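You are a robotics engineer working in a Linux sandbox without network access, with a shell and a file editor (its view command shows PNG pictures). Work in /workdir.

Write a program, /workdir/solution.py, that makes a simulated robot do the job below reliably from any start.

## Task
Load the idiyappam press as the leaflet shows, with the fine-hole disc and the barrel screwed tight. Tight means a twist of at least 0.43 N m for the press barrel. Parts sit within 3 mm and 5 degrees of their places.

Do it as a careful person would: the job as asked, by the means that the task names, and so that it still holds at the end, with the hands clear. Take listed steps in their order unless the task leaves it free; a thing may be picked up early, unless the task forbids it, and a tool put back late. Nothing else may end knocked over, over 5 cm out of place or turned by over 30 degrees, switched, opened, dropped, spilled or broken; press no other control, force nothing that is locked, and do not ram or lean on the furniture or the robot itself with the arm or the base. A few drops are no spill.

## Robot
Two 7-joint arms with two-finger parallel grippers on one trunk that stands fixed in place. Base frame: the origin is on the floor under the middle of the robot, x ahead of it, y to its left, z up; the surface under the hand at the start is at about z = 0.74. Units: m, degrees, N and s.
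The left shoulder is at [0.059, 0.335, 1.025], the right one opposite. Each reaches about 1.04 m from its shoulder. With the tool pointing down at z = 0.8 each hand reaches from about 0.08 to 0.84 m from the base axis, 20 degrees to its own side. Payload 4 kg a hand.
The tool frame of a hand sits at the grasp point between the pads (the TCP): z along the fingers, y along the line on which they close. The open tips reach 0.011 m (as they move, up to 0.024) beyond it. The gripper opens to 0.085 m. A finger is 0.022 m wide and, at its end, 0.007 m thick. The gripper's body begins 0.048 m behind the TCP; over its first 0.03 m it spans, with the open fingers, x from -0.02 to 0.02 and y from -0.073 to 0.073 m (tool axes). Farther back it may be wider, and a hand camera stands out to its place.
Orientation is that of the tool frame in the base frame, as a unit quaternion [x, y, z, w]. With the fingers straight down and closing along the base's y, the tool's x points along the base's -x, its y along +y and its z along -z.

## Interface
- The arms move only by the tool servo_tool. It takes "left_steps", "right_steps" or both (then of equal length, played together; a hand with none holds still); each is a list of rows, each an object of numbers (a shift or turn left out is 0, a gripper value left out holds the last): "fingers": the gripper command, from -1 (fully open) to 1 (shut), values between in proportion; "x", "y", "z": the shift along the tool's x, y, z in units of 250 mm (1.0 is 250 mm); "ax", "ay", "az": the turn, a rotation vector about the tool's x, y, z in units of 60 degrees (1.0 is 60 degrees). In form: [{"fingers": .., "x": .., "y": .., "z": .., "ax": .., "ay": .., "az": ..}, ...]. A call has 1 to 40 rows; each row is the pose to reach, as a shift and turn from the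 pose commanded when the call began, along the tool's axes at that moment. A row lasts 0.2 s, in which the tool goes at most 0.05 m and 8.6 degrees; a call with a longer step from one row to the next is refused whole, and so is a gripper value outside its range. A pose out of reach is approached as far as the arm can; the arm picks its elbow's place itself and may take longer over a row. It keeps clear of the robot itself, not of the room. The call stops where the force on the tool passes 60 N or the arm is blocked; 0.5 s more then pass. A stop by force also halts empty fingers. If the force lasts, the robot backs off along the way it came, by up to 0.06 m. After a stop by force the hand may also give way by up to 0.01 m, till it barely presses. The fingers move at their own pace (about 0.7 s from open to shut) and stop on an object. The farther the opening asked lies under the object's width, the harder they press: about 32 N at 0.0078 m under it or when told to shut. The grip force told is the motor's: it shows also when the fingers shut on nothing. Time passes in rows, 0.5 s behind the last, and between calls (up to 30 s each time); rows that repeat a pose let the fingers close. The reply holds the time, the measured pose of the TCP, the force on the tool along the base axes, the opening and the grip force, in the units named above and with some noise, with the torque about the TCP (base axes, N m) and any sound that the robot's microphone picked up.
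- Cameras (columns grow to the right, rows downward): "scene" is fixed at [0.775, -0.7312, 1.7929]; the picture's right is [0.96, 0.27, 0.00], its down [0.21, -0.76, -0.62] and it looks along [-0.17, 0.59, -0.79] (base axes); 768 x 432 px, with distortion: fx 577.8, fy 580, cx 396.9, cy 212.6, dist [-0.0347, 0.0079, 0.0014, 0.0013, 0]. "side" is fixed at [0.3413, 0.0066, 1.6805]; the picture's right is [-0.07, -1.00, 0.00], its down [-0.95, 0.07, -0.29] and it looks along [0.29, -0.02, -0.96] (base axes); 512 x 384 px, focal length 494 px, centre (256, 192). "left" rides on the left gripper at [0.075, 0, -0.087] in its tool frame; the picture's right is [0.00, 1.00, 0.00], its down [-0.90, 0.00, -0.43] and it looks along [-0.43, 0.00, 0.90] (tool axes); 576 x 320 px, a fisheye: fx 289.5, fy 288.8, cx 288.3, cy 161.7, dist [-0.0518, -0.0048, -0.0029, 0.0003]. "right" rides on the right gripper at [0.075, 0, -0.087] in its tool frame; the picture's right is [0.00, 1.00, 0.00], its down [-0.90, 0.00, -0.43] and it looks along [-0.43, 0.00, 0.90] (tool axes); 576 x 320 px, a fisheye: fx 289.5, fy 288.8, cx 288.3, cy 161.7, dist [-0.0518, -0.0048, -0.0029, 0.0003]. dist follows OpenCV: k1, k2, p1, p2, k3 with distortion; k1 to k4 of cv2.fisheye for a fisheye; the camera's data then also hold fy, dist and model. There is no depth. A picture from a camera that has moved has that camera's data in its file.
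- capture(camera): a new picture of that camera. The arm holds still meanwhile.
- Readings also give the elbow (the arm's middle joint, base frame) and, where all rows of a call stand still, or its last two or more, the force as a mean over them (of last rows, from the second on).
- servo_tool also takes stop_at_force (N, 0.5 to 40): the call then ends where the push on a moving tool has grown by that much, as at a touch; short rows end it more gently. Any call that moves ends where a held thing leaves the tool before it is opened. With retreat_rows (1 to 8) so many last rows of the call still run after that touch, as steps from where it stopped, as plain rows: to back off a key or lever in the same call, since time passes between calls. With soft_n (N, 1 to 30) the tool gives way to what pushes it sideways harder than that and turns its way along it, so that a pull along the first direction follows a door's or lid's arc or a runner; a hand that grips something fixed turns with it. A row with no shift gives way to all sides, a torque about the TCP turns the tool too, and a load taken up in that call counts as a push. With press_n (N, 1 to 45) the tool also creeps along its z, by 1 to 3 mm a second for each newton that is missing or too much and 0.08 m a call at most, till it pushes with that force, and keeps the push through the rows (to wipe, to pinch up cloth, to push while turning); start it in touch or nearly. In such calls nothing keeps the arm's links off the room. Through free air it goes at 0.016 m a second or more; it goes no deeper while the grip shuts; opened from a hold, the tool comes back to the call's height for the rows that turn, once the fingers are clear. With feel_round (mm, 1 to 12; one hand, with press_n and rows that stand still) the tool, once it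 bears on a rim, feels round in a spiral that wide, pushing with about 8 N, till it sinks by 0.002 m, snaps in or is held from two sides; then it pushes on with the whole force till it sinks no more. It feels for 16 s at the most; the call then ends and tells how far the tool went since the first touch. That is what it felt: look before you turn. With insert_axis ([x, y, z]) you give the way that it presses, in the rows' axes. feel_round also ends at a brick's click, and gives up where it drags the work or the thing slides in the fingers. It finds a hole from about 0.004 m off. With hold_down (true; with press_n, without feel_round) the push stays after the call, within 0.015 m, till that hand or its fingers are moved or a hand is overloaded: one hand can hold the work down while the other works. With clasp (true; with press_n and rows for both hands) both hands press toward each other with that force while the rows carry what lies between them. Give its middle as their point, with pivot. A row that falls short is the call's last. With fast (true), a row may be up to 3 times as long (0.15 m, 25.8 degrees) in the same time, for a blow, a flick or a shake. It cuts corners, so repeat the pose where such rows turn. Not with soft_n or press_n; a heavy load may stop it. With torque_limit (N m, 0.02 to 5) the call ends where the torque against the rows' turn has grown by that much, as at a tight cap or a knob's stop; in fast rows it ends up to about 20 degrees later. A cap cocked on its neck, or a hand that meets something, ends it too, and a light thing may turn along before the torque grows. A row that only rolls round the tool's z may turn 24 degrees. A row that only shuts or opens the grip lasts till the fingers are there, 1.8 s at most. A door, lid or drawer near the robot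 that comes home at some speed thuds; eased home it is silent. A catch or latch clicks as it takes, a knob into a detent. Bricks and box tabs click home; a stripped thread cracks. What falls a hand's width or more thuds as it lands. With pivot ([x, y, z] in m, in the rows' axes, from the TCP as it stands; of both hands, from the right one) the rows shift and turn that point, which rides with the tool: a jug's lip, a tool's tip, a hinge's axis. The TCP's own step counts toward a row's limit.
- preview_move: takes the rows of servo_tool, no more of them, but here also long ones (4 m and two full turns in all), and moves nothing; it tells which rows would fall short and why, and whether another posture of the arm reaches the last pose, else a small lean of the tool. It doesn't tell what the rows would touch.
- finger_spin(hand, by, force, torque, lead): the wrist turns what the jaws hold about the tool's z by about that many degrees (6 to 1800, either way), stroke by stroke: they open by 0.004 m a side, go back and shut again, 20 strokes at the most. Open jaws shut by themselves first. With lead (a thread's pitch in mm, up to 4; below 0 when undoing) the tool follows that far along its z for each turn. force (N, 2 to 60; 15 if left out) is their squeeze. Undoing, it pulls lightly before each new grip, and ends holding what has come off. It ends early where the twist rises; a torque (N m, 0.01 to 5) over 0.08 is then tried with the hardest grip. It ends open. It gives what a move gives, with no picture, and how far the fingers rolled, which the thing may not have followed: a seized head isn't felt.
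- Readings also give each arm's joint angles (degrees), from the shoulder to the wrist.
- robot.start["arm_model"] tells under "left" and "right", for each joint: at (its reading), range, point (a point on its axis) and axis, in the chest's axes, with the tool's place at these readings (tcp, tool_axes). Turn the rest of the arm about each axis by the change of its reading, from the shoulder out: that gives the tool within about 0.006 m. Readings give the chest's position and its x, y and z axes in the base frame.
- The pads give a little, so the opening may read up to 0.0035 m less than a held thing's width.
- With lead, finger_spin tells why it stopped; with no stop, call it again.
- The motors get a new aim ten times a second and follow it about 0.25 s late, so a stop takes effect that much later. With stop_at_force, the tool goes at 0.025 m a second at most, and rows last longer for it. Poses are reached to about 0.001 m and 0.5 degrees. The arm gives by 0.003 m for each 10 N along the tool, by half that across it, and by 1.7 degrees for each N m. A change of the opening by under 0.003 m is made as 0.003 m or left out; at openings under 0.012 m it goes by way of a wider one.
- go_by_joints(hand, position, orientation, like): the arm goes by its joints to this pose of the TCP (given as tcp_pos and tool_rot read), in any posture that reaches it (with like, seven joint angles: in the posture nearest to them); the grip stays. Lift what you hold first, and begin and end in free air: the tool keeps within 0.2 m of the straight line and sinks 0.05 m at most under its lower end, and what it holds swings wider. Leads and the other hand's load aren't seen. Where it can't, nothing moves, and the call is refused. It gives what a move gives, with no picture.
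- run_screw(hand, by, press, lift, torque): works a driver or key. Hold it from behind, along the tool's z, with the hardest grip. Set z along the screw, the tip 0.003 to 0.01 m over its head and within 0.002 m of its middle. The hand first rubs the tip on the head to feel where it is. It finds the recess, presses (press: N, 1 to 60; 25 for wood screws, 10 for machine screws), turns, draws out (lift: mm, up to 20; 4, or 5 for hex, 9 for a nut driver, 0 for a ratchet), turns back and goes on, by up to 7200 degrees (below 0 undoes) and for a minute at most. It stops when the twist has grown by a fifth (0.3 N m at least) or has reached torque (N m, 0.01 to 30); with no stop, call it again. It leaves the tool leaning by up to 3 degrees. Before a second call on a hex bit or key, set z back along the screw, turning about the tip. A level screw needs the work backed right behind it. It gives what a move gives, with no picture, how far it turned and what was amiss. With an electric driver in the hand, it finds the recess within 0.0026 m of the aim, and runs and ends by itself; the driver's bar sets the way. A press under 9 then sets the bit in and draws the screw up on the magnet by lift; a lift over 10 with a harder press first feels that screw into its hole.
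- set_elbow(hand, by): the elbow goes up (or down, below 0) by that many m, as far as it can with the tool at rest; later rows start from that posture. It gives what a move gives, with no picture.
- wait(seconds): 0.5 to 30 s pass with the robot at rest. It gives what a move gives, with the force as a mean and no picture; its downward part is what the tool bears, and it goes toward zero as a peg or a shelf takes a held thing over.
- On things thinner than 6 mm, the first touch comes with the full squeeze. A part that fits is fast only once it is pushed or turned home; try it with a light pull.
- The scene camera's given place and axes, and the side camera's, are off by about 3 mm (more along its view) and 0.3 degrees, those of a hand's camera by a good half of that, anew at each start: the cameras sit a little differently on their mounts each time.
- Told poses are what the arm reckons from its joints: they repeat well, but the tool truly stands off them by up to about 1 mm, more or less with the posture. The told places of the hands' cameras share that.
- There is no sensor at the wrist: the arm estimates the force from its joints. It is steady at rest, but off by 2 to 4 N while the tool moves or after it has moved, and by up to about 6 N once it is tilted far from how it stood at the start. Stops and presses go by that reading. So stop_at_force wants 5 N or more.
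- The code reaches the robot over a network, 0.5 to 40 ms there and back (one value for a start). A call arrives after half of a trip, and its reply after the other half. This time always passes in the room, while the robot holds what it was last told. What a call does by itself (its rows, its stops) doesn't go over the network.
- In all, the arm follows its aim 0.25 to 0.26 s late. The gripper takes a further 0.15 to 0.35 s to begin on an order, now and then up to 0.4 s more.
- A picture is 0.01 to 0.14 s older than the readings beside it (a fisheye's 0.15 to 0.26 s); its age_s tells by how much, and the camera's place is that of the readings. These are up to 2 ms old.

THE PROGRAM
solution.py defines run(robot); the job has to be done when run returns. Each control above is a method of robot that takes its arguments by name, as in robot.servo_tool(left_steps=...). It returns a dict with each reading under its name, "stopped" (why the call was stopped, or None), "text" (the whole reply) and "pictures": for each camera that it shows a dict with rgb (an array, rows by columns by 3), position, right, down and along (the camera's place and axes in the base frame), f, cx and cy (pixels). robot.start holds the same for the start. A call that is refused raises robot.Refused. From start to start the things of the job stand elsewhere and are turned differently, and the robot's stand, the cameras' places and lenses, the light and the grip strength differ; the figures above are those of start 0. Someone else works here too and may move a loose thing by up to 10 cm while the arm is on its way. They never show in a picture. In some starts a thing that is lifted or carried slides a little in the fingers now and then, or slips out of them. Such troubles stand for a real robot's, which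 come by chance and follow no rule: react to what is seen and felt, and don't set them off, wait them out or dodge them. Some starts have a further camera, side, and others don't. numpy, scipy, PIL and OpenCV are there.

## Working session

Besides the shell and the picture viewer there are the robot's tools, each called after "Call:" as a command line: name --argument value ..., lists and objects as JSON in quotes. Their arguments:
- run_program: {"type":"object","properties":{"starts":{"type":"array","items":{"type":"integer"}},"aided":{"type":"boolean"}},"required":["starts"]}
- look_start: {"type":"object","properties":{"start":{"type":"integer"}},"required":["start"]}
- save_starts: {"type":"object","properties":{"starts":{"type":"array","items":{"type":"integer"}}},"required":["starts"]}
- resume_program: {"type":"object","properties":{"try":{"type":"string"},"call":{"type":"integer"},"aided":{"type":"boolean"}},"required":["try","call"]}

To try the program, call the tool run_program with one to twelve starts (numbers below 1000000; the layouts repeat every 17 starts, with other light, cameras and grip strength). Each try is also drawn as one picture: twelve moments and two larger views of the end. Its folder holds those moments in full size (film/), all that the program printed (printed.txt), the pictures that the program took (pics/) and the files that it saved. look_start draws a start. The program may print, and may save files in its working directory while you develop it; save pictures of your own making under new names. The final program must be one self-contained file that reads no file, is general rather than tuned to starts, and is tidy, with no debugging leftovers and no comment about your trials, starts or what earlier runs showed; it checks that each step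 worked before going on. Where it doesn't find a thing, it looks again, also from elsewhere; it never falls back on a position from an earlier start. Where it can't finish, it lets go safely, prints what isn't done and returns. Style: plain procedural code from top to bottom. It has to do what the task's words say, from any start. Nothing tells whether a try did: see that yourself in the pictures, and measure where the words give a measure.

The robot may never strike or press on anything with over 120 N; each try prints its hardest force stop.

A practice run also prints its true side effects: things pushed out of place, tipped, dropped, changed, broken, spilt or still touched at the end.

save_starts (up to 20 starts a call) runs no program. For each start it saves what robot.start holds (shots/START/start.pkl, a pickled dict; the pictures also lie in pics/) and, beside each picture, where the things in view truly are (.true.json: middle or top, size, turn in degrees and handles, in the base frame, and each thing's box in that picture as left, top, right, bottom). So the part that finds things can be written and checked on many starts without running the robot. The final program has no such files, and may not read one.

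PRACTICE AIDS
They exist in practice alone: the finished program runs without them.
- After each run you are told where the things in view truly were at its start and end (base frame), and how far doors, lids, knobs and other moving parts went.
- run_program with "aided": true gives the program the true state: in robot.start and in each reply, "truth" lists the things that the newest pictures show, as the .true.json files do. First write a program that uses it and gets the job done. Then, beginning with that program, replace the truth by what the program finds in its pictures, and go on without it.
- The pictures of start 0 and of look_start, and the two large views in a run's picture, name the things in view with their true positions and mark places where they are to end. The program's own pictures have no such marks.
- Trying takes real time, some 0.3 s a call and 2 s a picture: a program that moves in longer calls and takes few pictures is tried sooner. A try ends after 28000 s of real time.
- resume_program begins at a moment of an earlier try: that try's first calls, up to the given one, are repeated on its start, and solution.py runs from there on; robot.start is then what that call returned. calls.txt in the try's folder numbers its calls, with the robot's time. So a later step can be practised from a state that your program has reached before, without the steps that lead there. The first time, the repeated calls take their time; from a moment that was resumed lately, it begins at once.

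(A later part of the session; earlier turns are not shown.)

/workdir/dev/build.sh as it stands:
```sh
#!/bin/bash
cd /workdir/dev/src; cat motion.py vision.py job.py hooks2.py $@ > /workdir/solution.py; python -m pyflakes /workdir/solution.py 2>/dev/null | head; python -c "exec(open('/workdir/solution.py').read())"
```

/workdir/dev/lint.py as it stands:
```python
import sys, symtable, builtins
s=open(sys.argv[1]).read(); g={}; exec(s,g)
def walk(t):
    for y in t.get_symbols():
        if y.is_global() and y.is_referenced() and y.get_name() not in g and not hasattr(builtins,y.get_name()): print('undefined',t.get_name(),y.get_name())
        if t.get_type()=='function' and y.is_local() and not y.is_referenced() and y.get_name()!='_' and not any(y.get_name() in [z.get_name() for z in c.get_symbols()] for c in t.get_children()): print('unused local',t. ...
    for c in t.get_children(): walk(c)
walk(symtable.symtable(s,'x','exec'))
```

Call:
resume_program --try "078_start250" --call 108 --aided true

```text
start 250: the program ran to its end; ended at 210 s after 77 calls; force stops 0; side effects: none; picture: runs/080_start250/film.png
truly, at the start (base frame, m): press ring middle [0.665, -0.065, 0.751], turned -92.0 degrees; fine-hole disc middle [0.602, 0.174, 0.757], turned -103.0 degrees; dough roll middle [0.582, -0.245, 0.77], turned -74.0 degrees; press plunger middle [0.689, -0.255, 0.795], turned -74.0 degrees; press barrel middle [0.705, 0.151, 0.791], turned -103.0 degrees; green tray middle [0.646, -0.268, 0.745], turned -74.0 degrees; slot disc middle [0.587, 0.106, 0.757], turned -103.0 degrees; star disc middle [0.618, 0.243, 0.757], turned -103.0 degrees; blue tray middle [0.656, 0.162, 0.748], turned -103.0 degrees
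truly, at the end (base frame, m): press ring middle [0.45, 0.0, 0.751], turned -87.0 degrees; fine-hole disc middle [0.45, 0.0, 0.745], turned -105.0 degrees; dough roll middle [0.582, -0.245, 0.77], turned -74.0 degrees; press plunger middle [0.689, -0.255, 0.795], turned -74.0 degrees; press barrel middle [0.705, 0.151, 0.791], turned -103.0 degrees; slot disc middle [0.587, 0.106, 0.757], turned -103.0 degrees; blue tray middle [0.656, 0.162, 0.748], turned -103.0 degrees; star disc middle [0.618, 0.243, 0.757], turned -103.0 degrees; green tray middle [0.646, -0.268, 0.745], turned -74.0 degrees
 124.0 call 0 hunt left disc from experiment
 133.7 call 11 pinch_up_disc left from close_on<pick<load<load_disc
 145.5 call 17 put_down left disc from pick<load<load_disc<experiment
 156.2 call 28 hunt left disc from pick<load<load_disc<experiment
 172.5 call 44 pinch_up_disc left from close_on<pick<load<load_disc
disc loaded
END 210 s, 77 calls, 21 pictures
```

```bash
cd /workdir; cp dev/final_077.py solution.py
```

```text
(no output)
```

```bash
cd /workdir; dev/build.sh exp_peg.py
```

```text
(no output)
```

Call:
run_program --starts '[1119,1120,1121,1122,1123,1124]' --aided true

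```text
start 1119: the program ran to its end; ended at 356 s after 312 calls; force stops 0; side effects: none; picture: runs/081_start1119/film.png
truly, at the start (base frame, m): press ring middle [0.694, 0.087, 0.751], turned -105.0 degrees; fine-hole disc middle [0.645, 0.326, 0.757], turned -97.0 degrees; dough roll middle [0.65, -0.096, 0.77], turned -81.0 degrees; press plunger middle [0.756, -0.12, 0.795], turned -81.0 degrees; press barrel middle [0.749, 0.312, 0.791], turned -97.0 degrees; green tray middle [0.711, -0.127, 0.745], turned -81.0 degrees; slot disc middle [0.636, 0.256, 0.757], turned -97.0 degrees; star disc middle [0.654, 0.395, 0.757], turned -97.0 degrees; blue tray middle [0.7, 0.319, 0.748], turned -97.0 degrees
truly, at the end (base frame, m): press ring middle [0.45, -0.002, 0.751], turned -105.0 degrees; fine-hole disc middle [0.529, 0.318, 0.741], turned -29.0 degrees; dough roll middle [0.65, -0.096, 0.77], turned -81.0 degrees; press plunger middle [0.756, -0.12, 0.795], turned -81.0 degrees; press barrel middle [0.748, 0.312, 0.791], turned -97.0 degrees; slot disc middle [0.635, 0.257, 0.757], turned -97.0 degrees; star disc middle [0.645, 0.373, 0.753], turned -91.0 degrees; blue tray middle [0.699, 0.319, 0.748], turned -97.0 degrees; green tray middle [0.711, -0.127, 0.745], turned -81.0 degrees
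DROP 41 mm z 750 tilt 11 -> 63 s, misses 0, moved [0. 0. 0.]
DROP 23 mm z 753 tilt 19 -> 70 s, misses 0, moved [ 1.  1. 22.]
DROP 11 mm z 757 tilt 0 -> 18 s, misses 0, moved [0. 0. 0.]
DROP 47 mm z 750 tilt 12 -> 60 s, misses 0, moved [0. 0. 2.]
The press is loaded.
END 356 s, 312 calls, 83 pictures

start 1120: the program ran to its end; ended at 359 s after 327 calls; force stops 0; side effects: none; picture: runs/081_start1120/film.png
truly, at the start (base frame, m): press ring middle [0.684, 0.081, 0.751], turned -100.0 degrees; fine-hole disc middle [0.645, 0.326, 0.757], turned -95.0 degrees; dough roll middle [0.642, -0.075, 0.77], turned -87.0 degrees; press plunger middle [0.744, -0.11, 0.795], turned -87.0 degrees; press barrel middle [0.749, 0.317, 0.791], turned -95.0 degrees; slot disc middle [0.639, 0.257, 0.757], turned -95.0 degrees; star disc middle [0.651, 0.396, 0.757], turned -95.0 degrees; blue tray middle [0.699, 0.322, 0.748], turned -95.0 degrees; green tray middle [0.699, -0.112, 0.745], turned -87.0 degrees
truly, at the end (base frame, m): press ring middle [0.449, 0.001, 0.751], turned -100.0 degrees; fine-hole disc middle [0.511, 0.318, 0.741], turned 163.0 degrees; dough roll middle [0.642, -0.075, 0.77], turned -87.0 degrees; press plunger middle [0.744, -0.11, 0.795], turned -87.0 degrees; press barrel middle [0.749, 0.317, 0.791], turned -95.0 degrees; slot disc middle [0.622, 0.278, 0.752], turned -108.0 degrees; star disc middle [0.65, 0.396, 0.757], turned -95.0 degrees; blue tray middle [0.699, 0.322, 0.748], turned -95.0 degrees; green tray middle [0.699, -0.112, 0.745], turned -87.0 degrees
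DROP 48 mm z 750 tilt 12 -> 56 s, misses 0, moved [0. 0. 0.]
DROP 10 mm z 757 tilt 0 -> 16 s, misses 0, moved [0. 0. 0.]
DROP 21 mm z 754 tilt 21 -> 78 s, misses 0, moved [ 0. 27.  0.]
DROP 32 mm z 755 tilt 7 -> 62 s, misses 0, moved [0. 0. 1.]
The press is loaded.
END 359 s, 327 calls, 93 pictures

start 1121: the program ran to its end; ended at 337 s after 305 calls; force stops 0; side effects: none; picture: runs/081_start1121/film.png
truly, at the start (base frame, m): press ring middle [0.568, 0.012, 0.751], turned -83.0 degrees; fine-hole disc middle [0.552, 0.23, 0.757], turned -87.0 degrees; dough roll middle [0.564, -0.139, 0.77], turned -93.0 degrees; press plunger middle [0.662, -0.185, 0.795], turned -93.0 degrees; press barrel middle [0.657, 0.236, 0.791], turned -87.0 degrees; slot disc middle [0.556, 0.161, 0.757], turned -87.0 degrees; star disc middle [0.549, 0.3, 0.757], turned -87.0 degrees; blue tray middle [0.607, 0.233, 0.748], turned -87.0 degrees; green tray middle [0.617, -0.183, 0.745], turned -93.0 degrees
truly, at the end (base frame, m): press ring middle [0.451, 0.0, 0.751], turned -82.0 degrees; fine-hole disc middle [0.451, 0.221, 0.741], turned -79.0 degrees; dough roll middle [0.564, -0.139, 0.77], turned -93.0 degrees; press plunger middle [0.662, -0.185, 0.795], turned -93.0 degrees; press barrel middle [0.657, 0.236, 0.791], turned -87.0 degrees; star disc middle [0.549, 0.3, 0.757], turned -87.0 degrees; slot disc middle [0.556, 0.161, 0.757], turned -87.0 degrees; blue tray middle [0.607, 0.233, 0.748], turned -87.0 degrees; green tray middle [0.617, -0.183, 0.745], turned -93.0 degrees
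DROP 48 mm z 751 tilt 14 -> 58 s, misses 0, moved [0. 0. 0.]
!154 l shift_held<carry<drops stopped in row 4 (left hand): the held thing left the tool; the comman []
LOST 41 disc gap 0.0444 {'centre': [0.492, 0.232, 0.75], 'tilt': 22}
DROP 60 mm z 750 tilt 22 -> 54 s, misses 0, moved [0. 0. 0.]
DROP 41 mm z 750 tilt 10 -> 58 s, misses 0, moved [0. 0. 0.]
DROP 32 mm z 755 tilt 6 -> 28 s, misses 0, moved [0. 0. 0.]
The press is loaded.
END 337 s, 305 calls, 83 pictures

start 1122: the program ran to its end; ended at 317 s after 282 calls; force stops 0; side effects: none; picture: runs/081_start1122/film.png
truly, at the start (base frame, m): press ring middle [0.661, 0.002, 0.751], turned -84.0 degrees; fine-hole disc middle [0.603, 0.219, 0.757], turned -95.0 degrees; dough roll middle [0.621, -0.192, 0.77], turned -91.0 degrees; press plunger middle [0.72, -0.233, 0.795], turned -91.0 degrees; press barrel middle [0.707, 0.21, 0.791], turned -95.0 degrees; slot disc middle [0.597, 0.149, 0.757], turned -95.0 degrees; star disc middle [0.609, 0.289, 0.757], turned -95.0 degrees; blue tray middle [0.658, 0.214, 0.748], turned -95.0 degrees; green tray middle [0.675, -0.233, 0.745], turned -91.0 degrees
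truly, at the end (base frame, m): press ring middle [0.45, 0.0, 0.751], turned -85.0 degrees; fine-hole disc middle [0.565, 0.224, 0.75], turned -37.0 degrees; dough roll middle [0.621, -0.192, 0.77], turned -91.0 degrees; press plunger middle [0.72, -0.233, 0.795], turned -91.0 degrees; press barrel middle [0.707, 0.21, 0.791], turned -95.0 degrees; star disc middle [0.609, 0.288, 0.757], turned -95.0 degrees; slot disc middle [0.598, 0.147, 0.757], turned -95.0 degrees; blue tray middle [0.658, 0.214, 0.748], turned -95.0 degrees; green tray middle [0.675, -0.233, 0.745], turned -91.0 degrees
!40 l shift_held<carry<set_ring stopped in row 1 (left hand): the held thing left the tool; the comman []
LOST 10 ring gap 0.0384 {'centre': [0.504, -0.001, 0.751], 'tilt': 0}
DROP 22 mm z 753 tilt 20 -> 70 s, misses 0, moved [0. 1. 0.]
!173 l shift_held<carry<drops stopped in row 3 (left hand): the held thing left the tool; the comman []
LOST 44 disc gap 0.0428 {'centre': [0.49, 0.238, 0.741], 'tilt': 0}
DROP 115 mm z 741 tilt 0 -> 26 s, misses 0, moved [0. 0. 0.]
DROP 40 mm z 750 tilt 11 -> 53 s, misses 0, moved [0. 0. 0.]
DROP 37 mm z 754 tilt 7 -> 30 s, misses 0, moved [0. 1. 1.]
The press is loaded.
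END 317 s, 282 calls, 74 pictures

start 1123: the program ran to its end; ended at 436 s after 377 calls; force stops 0; side effects: none; picture: runs/081_start1123/film.png
truly, at the start (base frame, m): press ring middle [0.598, -0.039, 0.751], turned -112.0 degrees; fine-hole disc middle [0.551, 0.213, 0.757], turned -95.0 degrees; dough roll middle [0.561, -0.189, 0.77], turned -102.0 degrees; press plunger middle [0.65, -0.248, 0.795], turned -102.0 degrees; press barrel middle [0.656, 0.203, 0.791], turned -95.0 degrees; star disc middle [0.557, 0.282, 0.757], turned -95.0 degrees; slot disc middle [0.545, 0.143, 0.757], turned -95.0 degrees; blue tray middle [0.606, 0.208, 0.748], turned -95.0 degrees; green tray middle [0.606, -0.239, 0.745], turned -102.0 degrees; leaflet middle [0.856, -0.051, 0.873], turned -91.0 degrees
truly, at the end (base frame, m): press ring middle [0.45, -0.002, 0.751], turned -109.0 degrees; fine-hole disc middle [0.431, 0.216, 0.741], turned -115.0 degrees; dough roll middle [0.561, -0.189, 0.77], turned -102.0 degrees; press plunger middle [0.65, -0.248, 0.795], turned -102.0 degrees; press barrel middle [0.651, 0.204, 0.791], turned -94.0 degrees; star disc middle [0.552, 0.283, 0.757], turned -95.0 degrees; slot disc middle [0.54, 0.143, 0.757], turned -95.0 degrees; blue tray middle [0.595, 0.21, 0.748], turned -95.0 degrees; green tray middle [0.606, -0.239, 0.745], turned -102.0 degrees
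DROP 27 mm z 752 tilt 17 -> 68 s, misses 0, moved [0. 0. 0.]
!186 l shift_held<carry<put_down<pick stopped in row 4 (left hand): the held thing left the tool; the comman []
LOST 45 disc gap 0.0439 {'centre': [0.504, 0.226, 0.751], 'tilt': 14}
!210 l shift_held<carry<put_down<pick stopped in row 3 (left hand): the held thing left the tool; the comman []
LOST 51 disc gap 0.0439 {'centre': [0.505, 0.226, 0.751], 'tilt': 14}
!234 l shift_held<carry<put_down<pick stopped in row 3 (left hand): the held thing left the tool; the comman []
LOST 57 disc gap 0.0439 {'centre': [0.506, 0.225, 0.751], 'tilt': 13}
DROP 50 mm z 751 tilt 15 -> 130 s, misses 0, moved [1. 1. 1.]
!297 l shift_held<carry<drops stopped in row 4 (left hand): the held thing left the tool; the comman []
LOST 73 disc gap 0.0439 {'centre': [0.499, 0.216, 0.752], 'tilt': 7}
 close 77 yaw 80 tilt 3/0 z 752/752  False
DROP 52 mm z 752 tilt 0 -> 89 s, misses 1, moved [11.  5.  5.]
!391 l shift_held<carry<drops stopped in row 5 (left hand): the held thing left the tool; the comman []
LOST 91 disc gap 0.0439 {'centre': [0.43, 0.215, 0.741], 'tilt': 0}
DROP 121 mm z 741 tilt 0 -> 27 s, misses 0, moved [0. 0. 0.]
The press is loaded.
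END 436 s, 377 calls, 97 pictures

start 1124: the program ran to its end; ended at 316 s after 270 calls; force stops 0; side effects: none; picture: runs/081_start1124/film.png
truly, at the start (base frame, m): press ring middle [0.597, 0.052, 0.751], turned -105.0 degrees; fine-hole disc middle [0.566, 0.242, 0.757], turned -91.0 degrees; dough roll middle [0.559, -0.142, 0.77], turned -92.0 degrees; press plunger middle [0.657, -0.186, 0.795], turned -92.0 degrees; press barrel middle [0.671, 0.24, 0.791], turned -91.0 degrees; star disc middle [0.567, 0.312, 0.757], turned -91.0 degrees; green tray middle [0.612, -0.185, 0.745], turned -92.0 degrees; blue tray middle [0.621, 0.241, 0.748], turned -91.0 degrees; slot disc middle [0.564, 0.172, 0.757], turned -91.0 degrees
truly, at the end (base frame, m): press ring middle [0.451, 0.001, 0.751], turned -98.0 degrees; fine-hole disc middle [0.471, 0.222, 0.741], turned -63.0 degrees; dough roll middle [0.559, -0.142, 0.77], turned -92.0 degrees; press plunger middle [0.657, -0.186, 0.795], turned -92.0 degrees; press barrel middle [0.671, 0.24, 0.791], turned -91.0 degrees; star disc middle [0.567, 0.312, 0.757], turned -91.0 degrees; slot disc middle [0.563, 0.175, 0.757], turned -89.0 degrees; blue tray middle [0.621, 0.241, 0.748], turned -91.0 degrees; green tray middle [0.612, -0.185, 0.745], turned -92.0 degrees
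!100 l shift_held<carry<drops stopped in row 3 (left hand): the held thing left the tool; the comman []
LOST 23 disc gap 0.0414 {'centre': [0.564, 0.243, 0.757], 'tilt': 0}
DROP 2 mm z 757 tilt 0 -> 13 s, misses 0, moved [0. 0. 0.]
DROP 49 mm z 750 tilt 12 -> 59 s, misses 0, moved [0. 0. 0.]
DROP 24 mm z 753 tilt 19 -> 66 s, misses 0, moved [0. 3. 0.]
DROP 37 mm z 755 tilt 7 -> 28 s, misses 0, moved [0. 0. 0.]
The press is loaded.
END 316 s, 270 calls, 73 pictures
```

```bash
cd /workdir; cp dev/final_077.py solution.py
```

```text
(no output)
```

```bash
cd /workdir/dev/src; cat motion.py vision.py job.py > /workdir/solution.py; cp job.py job_082.py; cd /workdir; cp solution.py dev/final_082.py; python dev/lint.py solution.py | grep -v "unused local"; wc solution.py; diff dev/final_077.py solution.py; cat dev/t_doughoff.py
```

```text
 1345  7694 62656 solution.py
378a379
> ASKEW = 4.5
425c426
<     """Whether the part is off its feet: a roll on its side, or the disc askew or down on the table or tray."""
---
>     """Whether the part is off its feet: a roll on its side, or the disc askew, down on the table or tray, or hard to take."""
427c428
<         return tilt_of(part) > 7 or centre_of(part)[2] < 0.7505
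---
>         return tilt_of(part) > ASKEW or centre_of(part)[2] < 0.7505 or now['misses'] > 1
452c453
<     tip = 5 if part == 'disc' and len(pictures) == 2 and (len(ways) > 1 or fallen(part)) else 0
---
>     tip = 5 if part == 'disc' and len(pictures) == 2 and (len(ways) > 1 or fallen(part) or tilt_of(part) > 0) else 0
765c766
<         elif part == 'disc' and tilt_of(part) > 7:
---
>         elif part == 'disc' and (tilt_of(part) > 7 or now['held'][0][2] < 0.013):
906,907c907,911
<     """The nearest level place with room for the held part and the hand."""
<     places = list(now['bare']) + ([] if now['source'] is None else [now['source']])
---
>     """The nearest level place with room for the held part and the hand; for one that has leant on something, out in the open."""
>     bare, foot = now['bare'], foot_of(part)[:2]
>     places = list(bare) + [now['source']]
>     if now['source'] is None:
>         places = [xy for xy in bare if np.linalg.norm(xy - foot) > 0.03 and np.sum(np.linalg.norm(bare - xy, axis=1) < 0.03) == 9]
909c913
<     for xy in sorted(places, key=lambda xy: np.linalg.norm(xy - foot_of(part)[:2])):
---
>     for xy in sorted(places, key=lambda xy: np.linalg.norm(xy - foot)):
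914c918
<     return foot_of(part)[:2]
---
>     return foot
import glob,pickle,numpy as np,re
np.set_printoptions(suppress=True,precision=2,linewidth=200)
rows=[]
num=lambda s:np.array(s.split(),float)
for f in sorted(glob.glob('runs/0[5-7]*/data.pkl')):
    if int(f[5:8])<50 or f[5:8] in ('070',): continue
    D=pickle.load(open(f,'rb'))
    first=[x for x in D if 'dough_is_in' in x['tag'] and 'dough' in x.get('all_truth',{})]
    if not first: continue
    t=first[-1]['all_truth']
    if abs(t['dough']['centre'][2]-0.772)>0.002: continue
    d=(np.array(t['dough']['centre'])-t['barrel']['centre'])[:2]*1000
    pe=he=None
    for l in open(f.replace('data.pkl','full.txt')):
        m=re.match(r'SEEN \d+ press 0.012 \[.*?\] err \[(.*?)\]',l)
        if m: pe=num(m[1])
        m=re.match(r'HELD \d+ dough True \[.*?\] err \[(.*?)\] foot err \[(.*?)\] yaw err \S+ tilt ([\d.]+)/(\d+) m (\S+) off \[(.*?)\]',l)
        if m: he=np.r_[num(m[1]),num(m[2]),float(m[3]),float(m[4]),num(m[6])]
        if l.startswith('LOWERED dough'): keep=(pe,he)
    if keep[0] is None: continue
    rows.append(np.r_[int(f[5:8]),d,keep[0][:2],keep[1]])
A=np.array(rows); print(len(A))
names='run dx dy pressx pressy hx hy hz footx footy tilt ttilt ox oy oz'.split()
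for sel in (A[:,0]<58,A[:,0]>=58):
    print(sel.sum()); print(' '.join('%s %.2f±%.2f'%(n,m,s) for n,m,s in zip(names,A[sel].mean(0),A[sel].std(0))))
for k,nm in ((0,'x'),(1,'y')):
    X=np.c_[np.ones(len(A)),A[:,3+k],A[:,5+k],A[:,8+k]-A[:,5+k]]
    s=np.linalg.lstsq(X,A[:,1+k],rcond=None)[0]; print(nm,s,np.std(A[:,1+k]-X@s))
print(A[np.linalg.norm(A[:,1:3],axis=1)>2.1])
```

Call:
run_program --starts '[260,261,262,263,264,265,266,267,268,269,270,271]'

```text
start 260: the program ran to its end; ended at 519 s after 375 calls; force stops 0; side effects: none; picture: runs/082_start260/film.png
truly, at the start (base frame, m): press ring middle [0.645, 0.0, 0.751], turned -82.0 degrees; fine-hole disc middle [0.596, 0.191, 0.757], turned -76.0 degrees; dough roll middle [0.612, -0.196, 0.77], turned -88.0 degrees; press plunger middle [0.714, -0.232, 0.795], turned -88.0 degrees; press barrel middle [0.698, 0.216, 0.791], turned -76.0 degrees; green tray middle [0.669, -0.234, 0.745], turned -88.0 degrees; star disc middle [0.579, 0.259, 0.757], turned -76.0 degrees; slot disc middle [0.613, 0.123, 0.757], turned -76.0 degrees; blue tray middle [0.649, 0.204, 0.748], turned -76.0 degrees
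truly, at the end (base frame, m): press ring middle [0.455, -0.002, 0.751], turned 138.0 degrees; fine-hole disc middle [0.454, -0.002, 0.745], turned 156.0 degrees; dough roll middle [0.454, -0.002, 0.772], turned -95.0 degrees; press plunger middle [0.454, -0.002, 0.849], turned -62.0 degrees; press barrel middle [0.455, -0.002, 0.794], turned 117.0 degrees; star disc middle [0.579, 0.259, 0.757], turned -76.0 degrees; blue tray middle [0.649, 0.204, 0.748], turned -76.0 degrees; slot disc middle [0.613, 0.123, 0.757], turned -76.0 degrees; green tray middle [0.669, -0.234, 0.745], turned -88.0 degrees
The barrel is tight, at a twist of 0.77 N m.
The press is loaded.

start 261: the program ran to its end; ended at 651 s after 464 calls; force stops 0; side effects: none; picture: runs/082_start261/film.png
truly, at the start (base frame, m): press ring middle [0.711, -0.038, 0.751], turned -109.0 degrees; fine-hole disc middle [0.65, 0.216, 0.757], turned -105.0 degrees; dough roll middle [0.667, -0.18, 0.77], turned -93.0 degrees; press plunger middle [0.765, -0.226, 0.795], turned -93.0 degrees; press barrel middle [0.751, 0.189, 0.791], turned -105.0 degrees; slot disc middle [0.631, 0.148, 0.757], turned -105.0 degrees; star disc middle [0.668, 0.284, 0.757], turned -105.0 degrees; blue tray middle [0.703, 0.202, 0.748], turned -105.0 degrees; green tray middle [0.72, -0.224, 0.745], turned -93.0 degrees
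truly, at the end (base frame, m): press ring middle [0.464, -0.007, 0.751], turned 114.0 degrees; fine-hole disc middle [0.464, -0.007, 0.745], turned 82.0 degrees; dough roll middle [0.464, -0.006, 0.772], turned -93.0 degrees; press plunger middle [0.464, -0.007, 0.849], turned -61.0 degrees; press barrel middle [0.464, -0.007, 0.794], turned 118.0 degrees; star disc middle [0.668, 0.284, 0.757], turned -105.0 degrees; slot disc middle [0.631, 0.148, 0.757], turned -105.0 degrees; blue tray middle [0.703, 0.202, 0.748], turned -105.0 degrees; green tray middle [0.72, -0.224, 0.745], turned -93.0 degrees
The barrel is tight, at a twist of 0.66 N m.
The press is loaded.

start 262: the program ran to its end; ended at 498 s after 369 calls; force stops 0; side effects: none; picture: runs/082_start262/film.png
truly, at the start (base frame, m): press ring middle [0.577, -0.037, 0.751], turned -115.0 degrees; fine-hole disc middle [0.556, 0.187, 0.757], turned -87.0 degrees; dough roll middle [0.564, -0.188, 0.77], turned -100.0 degrees; press plunger middle [0.656, -0.244, 0.795], turned -100.0 degrees; press barrel middle [0.66, 0.192, 0.791], turned -87.0 degrees; green tray middle [0.612, -0.237, 0.745], turned -100.0 degrees; slot disc middle [0.559, 0.117, 0.757], turned -87.0 degrees; star disc middle [0.552, 0.257, 0.757], turned -87.0 degrees; blue tray middle [0.611, 0.19, 0.748], turned -87.0 degrees
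truly, at the end (base frame, m): press ring middle [0.468, -0.015, 0.751], turned 111.0 degrees; fine-hole disc middle [0.468, -0.016, 0.745], turned 160.0 degrees; dough roll middle [0.467, -0.016, 0.772], turned -96.0 degrees; press plunger middle [0.468, -0.015, 0.849], turned -58.0 degrees; press barrel middle [0.468, -0.015, 0.794], turned 121.0 degrees; star disc middle [0.552, 0.257, 0.757], turned -87.0 degrees; green tray middle [0.612, -0.237, 0.745], turned -100.0 degrees; blue tray middle [0.611, 0.19, 0.748], turned -87.0 degrees; slot disc middle [0.559, 0.117, 0.757], turned -87.0 degrees
The barrel is tight, at a twist of 0.97 N m.
The press is loaded.

start 263: the program ran to its end; ended at 509 s after 373 calls; force stops 0; side effects: none; picture: runs/082_start263/film.png
truly, at the start (base frame, m): press ring middle [0.66, -0.072, 0.751], turned -95.0 degrees; fine-hole disc middle [0.59, 0.14, 0.757], turned -97.0 degrees; dough roll middle [0.603, -0.249, 0.77], turned -91.0 degrees; press plunger middle [0.702, -0.29, 0.795], turned -91.0 degrees; press barrel middle [0.694, 0.128, 0.791], turned -97.0 degrees; slot disc middle [0.581, 0.071, 0.757], turned -97.0 degrees; green tray middle [0.657, -0.29, 0.745], turned -91.0 degrees; star disc middle [0.598, 0.21, 0.757], turned -97.0 degrees; blue tray middle [0.644, 0.134, 0.748], turned -97.0 degrees
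truly, at the end (base frame, m): press ring middle [0.458, 0.001, 0.751], turned 136.0 degrees; fine-hole disc middle [0.459, 0.001, 0.745], turned 93.0 degrees; dough roll middle [0.458, 0.002, 0.772], turned -93.0 degrees; press plunger middle [0.457, 0.0, 0.849], turned -52.0 degrees; press barrel middle [0.458, 0.001, 0.794], turned 126.0 degrees; star disc middle [0.598, 0.21, 0.757], turned -97.0 degrees; green tray middle [0.657, -0.29, 0.745], turned -91.0 degrees; slot disc middle [0.581, 0.071, 0.757], turned -97.0 degrees; blue tray middle [0.644, 0.134, 0.748], turned -97.0 degrees
The barrel is tight, at a twist of 0.88 N m.
The press is loaded.

start 264: the program ran to its end; ended at 515 s after 365 calls; force stops 0; side effects: none; picture: runs/082_start264/film.png
truly, at the start (base frame, m): press ring middle [0.652, 0.046, 0.751], turned -77.0 degrees; fine-hole disc middle [0.607, 0.253, 0.757], turned -86.0 degrees; dough roll middle [0.612, -0.149, 0.77], turned -101.0 degrees; press plunger middle [0.702, -0.208, 0.795], turned -101.0 degrees; press barrel middle [0.712, 0.261, 0.791], turned -86.0 degrees; slot disc middle [0.613, 0.184, 0.757], turned -86.0 degrees; star disc middle [0.602, 0.323, 0.757], turned -86.0 degrees; green tray middle [0.658, -0.199, 0.745], turned -101.0 degrees; blue tray middle [0.662, 0.257, 0.748], turned -86.0 degrees
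truly, at the end (base frame, m): press ring middle [0.457, -0.004, 0.751], turned 151.0 degrees; fine-hole disc middle [0.456, -0.004, 0.745], turned 167.0 degrees; dough roll middle [0.455, -0.005, 0.772], turned -101.0 degrees; press plunger middle [0.456, -0.004, 0.849], turned -52.0 degrees; press barrel middle [0.457, -0.004, 0.794], turned 127.0 degrees; star disc middle [0.602, 0.323, 0.757], turned -86.0 degrees; slot disc middle [0.613, 0.184, 0.757], turned -86.0 degrees; blue tray middle [0.662, 0.257, 0.748], turned -86.0 degrees; green tray middle [0.658, -0.199, 0.745], turned -101.0 degrees
The barrel is tight, at a twist of 0.88 N m.
The press is loaded.

start 265: the program ran to its end; ended at 532 s after 388 calls; force stops 0; side effects: none; picture: runs/082_start265/film.png
truly, at the start (base frame, m): press ring middle [0.696, -0.036, 0.751], turned -84.0 degrees; fine-hole disc middle [0.658, 0.185, 0.757], turned -83.0 degrees; dough roll middle [0.668, -0.196, 0.77], turned -91.0 degrees; press plunger middle [0.767, -0.237, 0.795], turned -91.0 degrees; press barrel middle [0.762, 0.198, 0.791], turned -83.0 degrees; slot disc middle [0.666, 0.115, 0.757], turned -83.0 degrees; star disc middle [0.649, 0.254, 0.757], turned -83.0 degrees; blue tray middle [0.712, 0.192, 0.748], turned -83.0 degrees; green tray middle [0.722, -0.236, 0.745], turned -91.0 degrees
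truly, at the end (base frame, m): press ring middle [0.446, 0.002, 0.751], turned 137.0 degrees; fine-hole disc middle [0.447, 0.002, 0.745], turned 158.0 degrees; dough roll middle [0.446, 0.002, 0.772], turned -93.0 degrees; press plunger middle [0.446, 0.002, 0.849], turned -62.0 degrees; press barrel middle [0.446, 0.002, 0.794], turned 118.0 degrees; star disc middle [0.649, 0.254, 0.757], turned -83.0 degrees; slot disc middle [0.666, 0.115, 0.757], turned -83.0 degrees; blue tray middle [0.712, 0.192, 0.748], turned -83.0 degrees; green tray middle [0.722, -0.236, 0.745], turned -91.0 degrees
The barrel is tight, at a twist of 0.88 N m.
The press is loaded.

start 266: the program ran to its end; ended at 508 s after 374 calls; force stops 0; side effects: none; picture: runs/082_start266/film.png
truly, at the start (base frame, m): press ring middle [0.661, -0.079, 0.751], turned -104.0 degrees; fine-hole disc middle [0.6, 0.117, 0.757], turned -77.0 degrees; dough roll middle [0.607, -0.247, 0.77], turned -89.0 degrees; press plunger middle [0.708, -0.285, 0.795], turned -89.0 degrees; press barrel middle [0.702, 0.141, 0.791], turned -77.0 degrees; star disc middle [0.584, 0.185, 0.757], turned -77.0 degrees; slot disc middle [0.616, 0.049, 0.757], turned -77.0 degrees; blue tray middle [0.653, 0.129, 0.748], turned -77.0 degrees; green tray middle [0.663, -0.286, 0.745], turned -89.0 degrees
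truly, at the end (base frame, m): press ring middle [0.451, 0.001, 0.751], turned 115.0 degrees; fine-hole disc middle [0.452, 0.001, 0.745], turned 157.0 degrees; dough roll middle [0.451, 0.001, 0.772], turned -96.0 degrees; press plunger middle [0.451, 0.001, 0.849], turned -61.0 degrees; press barrel middle [0.451, 0.001, 0.794], turned 118.0 degrees; star disc middle [0.584, 0.185, 0.757], turned -77.0 degrees; green tray middle [0.663, -0.286, 0.745], turned -89.0 degrees; blue tray middle [0.653, 0.129, 0.748], turned -77.0 degrees; slot disc middle [0.616, 0.049, 0.757], turned -77.0 degrees
The barrel is tight, at a twist of 0.82 N m.
The press is loaded.

start 267: the program ran to its end; ended at 524 s after 380 calls; force stops 0; side effects: none; picture: runs/082_start267/film.png
truly, at the start (base frame, m): press ring middle [0.665, -0.065, 0.751], turned -92.0 degrees; fine-hole disc middle [0.602, 0.174, 0.757], turned -103.0 degrees; dough roll middle [0.582, -0.245, 0.77], turned -74.0 degrees; press plunger middle [0.689, -0.255, 0.795], turned -74.0 degrees; press barrel middle [0.705, 0.151, 0.791], turned -103.0 degrees; green tray middle [0.646, -0.268, 0.745], turned -74.0 degrees; slot disc middle [0.587, 0.106, 0.757], turned -103.0 degrees; star disc middle [0.618, 0.243, 0.757], turned -103.0 degrees; blue tray middle [0.656, 0.162, 0.748], turned -103.0 degrees
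truly, at the end (base frame, m): press ring middle [0.451, 0.001, 0.751], turned 129.0 degrees; fine-hole disc middle [0.452, 0.001, 0.745], turned 88.0 degrees; dough roll middle [0.452, 0.001, 0.772], turned -75.0 degrees; press plunger middle [0.45, 0.0, 0.849], turned -61.0 degrees; press barrel middle [0.451, 0.001, 0.794], turned 118.0 degrees; star disc middle [0.618, 0.243, 0.757], turned -103.0 degrees; green tray middle [0.646, -0.268, 0.745], turned -74.0 degrees; slot disc middle [0.587, 0.106, 0.757], turned -103.0 degrees; blue tray middle [0.656, 0.162, 0.748], turned -103.0 degrees
The barrel is tight, at a twist of 0.83 N m.
The press is loaded.

start 268: the program ran to its end; ended at 510 s after 374 calls; force stops 0; side effects: none; picture: runs/082_start268/film.png
truly, at the start (base frame, m): press ring middle [0.633, -0.03, 0.751], turned -75.0 degrees; fine-hole disc middle [0.604, 0.21, 0.757], turned -94.0 degrees; dough roll middle [0.607, -0.187, 0.77], turned -99.0 degrees; press plunger middle [0.699, -0.242, 0.795], turned -99.0 degrees; press barrel middle [0.709, 0.202, 0.791], turned -94.0 degrees; slot disc middle [0.599, 0.14, 0.757], turned -94.0 degrees; star disc middle [0.61, 0.28, 0.757], turned -94.0 degrees; blue tray middle [0.659, 0.206, 0.748], turned -94.0 degrees; green tray middle [0.655, -0.235, 0.745], turned -99.0 degrees
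truly, at the end (base frame, m): press ring middle [0.461, -0.004, 0.751], turned 159.0 degrees; fine-hole disc middle [0.461, -0.005, 0.745], turned 166.0 degrees; dough roll middle [0.461, -0.005, 0.772], turned -94.0 degrees; press plunger middle [0.462, -0.004, 0.849], turned -54.0 degrees; press barrel middle [0.461, -0.004, 0.794], turned 125.0 degrees; star disc middle [0.61, 0.28, 0.757], turned -94.0 degrees; slot disc middle [0.599, 0.14, 0.757], turned -94.0 degrees; green tray middle [0.655, -0.235, 0.745], turned -99.0 degrees; blue tray middle [0.659, 0.206, 0.748], turned -94.0 degrees
The barrel is tight, at a twist of 0.97 N m.
The press is loaded.

start 269: the program ran to its end; ended at 657 s after 444 calls; force stops 0; side effects: none; picture: runs/082_start269/film.png
truly, at the start (base frame, m): press ring middle [0.694, 0.087, 0.751], turned -105.0 degrees; fine-hole disc middle [0.645, 0.326, 0.757], turned -97.0 degrees; dough roll middle [0.65, -0.096, 0.77], turned -81.0 degrees; press plunger middle [0.756, -0.12, 0.795], turned -81.0 degrees; press barrel middle [0.749, 0.312, 0.791], turned -97.0 degrees; slot disc middle [0.636, 0.256, 0.757], turned -97.0 degrees; star disc middle [0.654, 0.395, 0.757], turned -97.0 degrees; blue tray middle [0.7, 0.319, 0.748], turned -97.0 degrees; green tray middle [0.711, -0.127, 0.745], turned -81.0 degrees
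truly, at the end (base frame, m): press ring middle [0.458, -0.011, 0.751], turned 134.0 degrees; fine-hole disc middle [0.457, -0.011, 0.745], turned -179.0 degrees; dough roll middle [0.457, -0.012, 0.772], turned -73.0 degrees; press plunger middle [0.458, -0.011, 0.849], turned -45.0 degrees; press barrel middle [0.458, -0.011, 0.794], turned 134.0 degrees; slot disc middle [0.636, 0.256, 0.757], turned -97.0 degrees; star disc middle [0.654, 0.395, 0.757], turned -97.0 degrees; blue tray middle [0.7, 0.319, 0.748], turned -97.0 degrees; green tray middle [0.711, -0.127, 0.745], turned -81.0 degrees
The barrel is tight, at a twist of 1.05 N m.
The press is loaded.

start 270: the program ran to its end; ended at 543 s after 390 calls; force stops 0; side effects: none; picture: runs/082_start270/film.png
truly, at the start (base frame, m): press ring middle [0.684, 0.081, 0.751], turned -100.0 degrees; fine-hole disc middle [0.645, 0.327, 0.757], turned -95.0 degrees; dough roll middle [0.642, -0.075, 0.77], turned -87.0 degrees; press plunger middle [0.744, -0.109, 0.795], turned -87.0 degrees; press barrel middle [0.749, 0.318, 0.791], turned -95.0 degrees; slot disc middle [0.639, 0.257, 0.757], turned -95.0 degrees; star disc middle [0.651, 0.396, 0.757], turned -95.0 degrees; blue tray middle [0.699, 0.322, 0.748], turned -95.0 degrees; green tray middle [0.699, -0.112, 0.745], turned -87.0 degrees
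truly, at the end (base frame, m): press ring middle [0.45, -0.002, 0.751], turned 131.0 degrees; fine-hole disc middle [0.45, -0.003, 0.745], turned 97.0 degrees; dough roll middle [0.449, -0.001, 0.772], turned -90.0 degrees; press plunger middle [0.449, -0.001, 0.849], turned -53.0 degrees; press barrel middle [0.45, -0.002, 0.794], turned 126.0 degrees; slot disc middle [0.639, 0.257, 0.757], turned -95.0 degrees; blue tray middle [0.699, 0.322, 0.748], turned -95.0 degrees; green tray middle [0.699, -0.112, 0.745], turned -87.0 degrees
The barrel is tight, at a twist of 0.92 N m.
The press is loaded.

start 271: the program ran to its end; ended at 510 s after 371 calls; force stops 0; side effects: none; picture: runs/082_start271/film.png
truly, at the start (base frame, m): press ring middle [0.568, 0.011, 0.751], turned -83.0 degrees; fine-hole disc middle [0.552, 0.23, 0.757], turned -87.0 degrees; dough roll middle [0.564, -0.14, 0.77], turned -93.0 degrees; press plunger middle [0.661, -0.186, 0.795], turned -93.0 degrees; press barrel middle [0.657, 0.236, 0.791], turned -87.0 degrees; star disc middle [0.549, 0.3, 0.757], turned -87.0 degrees; slot disc middle [0.556, 0.16, 0.757], turned -87.0 degrees; blue tray middle [0.607, 0.233, 0.748], turned -87.0 degrees; green tray middle [0.617, -0.183, 0.745], turned -93.0 degrees
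truly, at the end (base frame, m): press ring middle [0.461, -0.003, 0.751], turned 146.0 degrees; fine-hole disc middle [0.461, -0.004, 0.745], turned 170.0 degrees; dough roll middle [0.463, -0.002, 0.771], turned -93.0 degrees; press plunger middle [0.461, -0.004, 0.847], turned -52.0 degrees; press barrel middle [0.461, -0.003, 0.794], turned 127.0 degrees; star disc middle [0.549, 0.3, 0.757], turned -87.0 degrees; slot disc middle [0.556, 0.16, 0.757], turned -87.0 degrees; blue tray middle [0.607, 0.233, 0.748], turned -87.0 degrees; green tray middle [0.617, -0.183, 0.745], turned -94.0 degrees
The barrel is tight, at a twist of 0.85 N m.
The press is loaded.
```

```bash
cd /workdir; cat dev/events.py; python dev/events.py 082; ls runs/082_start271 runs/082_start271/film; tail -60 runs/082_start271/calls.txt | tr '\n' ';'; echo; tail -60 runs/082_start266/calls.txt | tr '\n' ';'; cat dev/sheet.py; ls runs/082_start271/pics | tail -30
```

```text
import glob,json,os,sys
for d in sorted(glob.glob('/workdir/runs/%s_start*'%sys.argv[1])):
    fs=sorted(glob.glob(d+'/pics/*_left.json')+glob.glob(d+'/pics/*_right.json'))
    high=[os.path.basename(f)[:5] for f in fs if json.load(open(f))['position'][2]>1.045 and int(os.path.basename(f)[:3])>14]
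    print(d[-3:],len(fs),'pictures; tightenings',(open(d+'/calls.txt').read().count('go_by_joints')-2)/2,'; hunts',high)
260 93 pictures; tightenings 1.0 ; hunts []
261 108 pictures; tightenings 2.0 ; hunts ['025_r', '027_r', '102_l', '105_l']
262 91 pictures; tightenings 1.0 ; hunts []
263 94 pictures; tightenings 1.0 ; hunts []
264 92 pictures; tightenings 1.0 ; hunts []
265 99 pictures; tightenings 1.0 ; hunts []
266 93 pictures; tightenings 1.0 ; hunts []
267 95 pictures; tightenings 1.0 ; hunts []
268 95 pictures; tightenings 1.0 ; hunts []
269 103 pictures; tightenings 2.0 ; hunts ['093_l', '095_l']
270 99 pictures; tightenings 1.0 ; hunts ['100_l', '103_l']
271 92 pictures; tightenings 1.0 ; hunts ['313_r', '315_r']
runs/082_start271:
calls.txt
film
film.png
pics
printed.txt
solution.py

runs/082_start271/film:
00_0s.png
01_35s.png
02_57s.png
03_80s.png
04_104s.png
05_132s.png
06_166s.png
07_210s.png
08_265s.png
09_333s.png
10_415s.png
11_510s.png
312 441.8 s servo_tool;313 441.8 s capture;314 443.0 s servo_tool;315 443.0 s capture;316 444.2 s servo_tool;317 444.2 s capture;318 445.4 s servo_tool;319 445.4 s capture;320 447.4 s servo_tool;321 447.4 s capture;322 449.0 s servo_tool;323 449.0 s capture;324 451.0 s servo_tool;325 451.9 s servo_tool;326 455.8 s servo_tool;327 456.7 s servo_tool;328 458.2 s servo_tool;329 459.7 s servo_tool;330 460.8 s servo_tool;331 460.8 s capture;332 463.2 s servo_tool;333 463.2 s capture;334 464.1 s servo_tool;335 465.1 s servo_tool;336 465.1 s capture;337 466.1 s servo_tool;338 468.6 s servo_tool;339 470.9 s servo_tool;340 470.9 s capture;341 473.0 s servo_tool;342 473.0 s capture;343 474.9 s servo_tool;344 474.9 s capture;345 476.9 s servo_tool;346 476.9 s capture;347 478.9 s servo_tool;348 478.9 s capture;349 480.8 s servo_tool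;350 480.8 s capture;351 482.8 s servo_tool;352 482.8 s capture;353 484.6 s servo_tool;354 484.6 s capture;355 487.2 s servo_tool;356 487.2 s capture;357 489.5 s servo_tool;358 489.5 s capture;359 492.1 s servo_tool;360 493.0 s servo_tool;361 498.7 s servo_tool;362 499.6 s servo_tool;363 501.1 s servo_tool;364 502.6 s servo_tool;365 503.6 s servo_tool;366 504.9 s servo_tool;367 504.9 s capture;368 506.4 s servo_tool;369 506.4 s capture;370 507.5 s servo_tool;371 509.6 s servo_tool;
315 437.8 s capture;316 439.4 s servo_tool;317 439.4 s capture;318 441.4 s servo_tool;319 442.4 s servo_tool;320 446.3 s servo_tool;321 447.2 s servo_tool;322 448.5 s servo_tool;323 450.0 s servo_tool;324 450.9 s servo_tool;325 452.1 s servo_tool;326 452.1 s capture;327 454.9 s servo_tool;328 454.9 s capture;329 455.9 s servo_tool;330 456.8 s servo_tool;331 456.8 s capture;332 457.8 s servo_tool;333 460.4 s servo_tool;334 462.1 s servo_tool;335 462.1 s capture;336 464.1 s servo_tool;337 464.1 s capture;338 466.1 s servo_tool;339 466.1 s capture;340 468.1 s servo_tool;341 468.1 s capture;342 469.7 s servo_tool;343 469.7 s capture;344 471.5 s servo_tool;345 471.5 s capture;346 473.5 s servo_tool;347 473.5 s capture;348 475.3 s servo_tool;349 475.4 s capture;350 477.1 s servo_tool;351 477.1 s capture;352 479.1 s servo_tool;353 479.1 s capture;354 480.9 s servo_tool;355 480.9 s capture;356 482.9 s servo_tool;357 482.9 s capture;358 485.5 s servo_tool;359 485.5 s capture;360 487.8 s servo_tool;361 487.9 s capture;362 490.5 s servo_tool;363 491.4 s servo_tool;364 497.1 s servo_tool;365 498.1 s servo_tool;366 499.6 s servo_tool;367 501.1 s servo_tool;368 502.0 s servo_tool;369 503.3 s servo_tool;370 503.3 s capture;371 504.9 s servo_tool;372 504.9 s capture;373 506.0 s servo_tool;374 508.1 s servo_tool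;import sys,glob,cv2,numpy as np,os,re
run,lo,hi,out=sys.argv[1],int(sys.argv[2]),int(sys.argv[3]),sys.argv[4]
fs=sorted(glob.glob('/workdir/runs/%s/pics/*.png'%run))
fs=[f for f in fs if 'left' in f or 'right' in f][lo:hi]
ims=[]
for f in fs:
    im=cv2.resize(cv2.imread(f)[:, 88:488],(200,160),interpolation=cv2.INTER_AREA)
    cv2.putText(im,os.path.basename(f)[:5],(2,12),0,0.45,(0,0,255),1); ims.append(im)
while len(ims)%10: ims.append(np.zeros_like(ims[0]))
cv2.imwrite(out,np.vstack([np.hstack(ims[i:i+10]) for i in range(0,len(ims),10)]))
372_right.json
372_right.png
375_right.json
375_right.png
378_right.json
378_right.png
382_right.json
382_right.png
384_right.json
384_right.png
386_right.json
386_right.png
388_right.json
388_right.png
390_right.json
390_right.png
392_right.json
392_right.png
394_right.json
394_right.png
396_right.json
396_right.png
398_right.json
398_right.png
401_right.json
401_right.png
410_right.json
410_right.png
412_right.json
412_right.png
```

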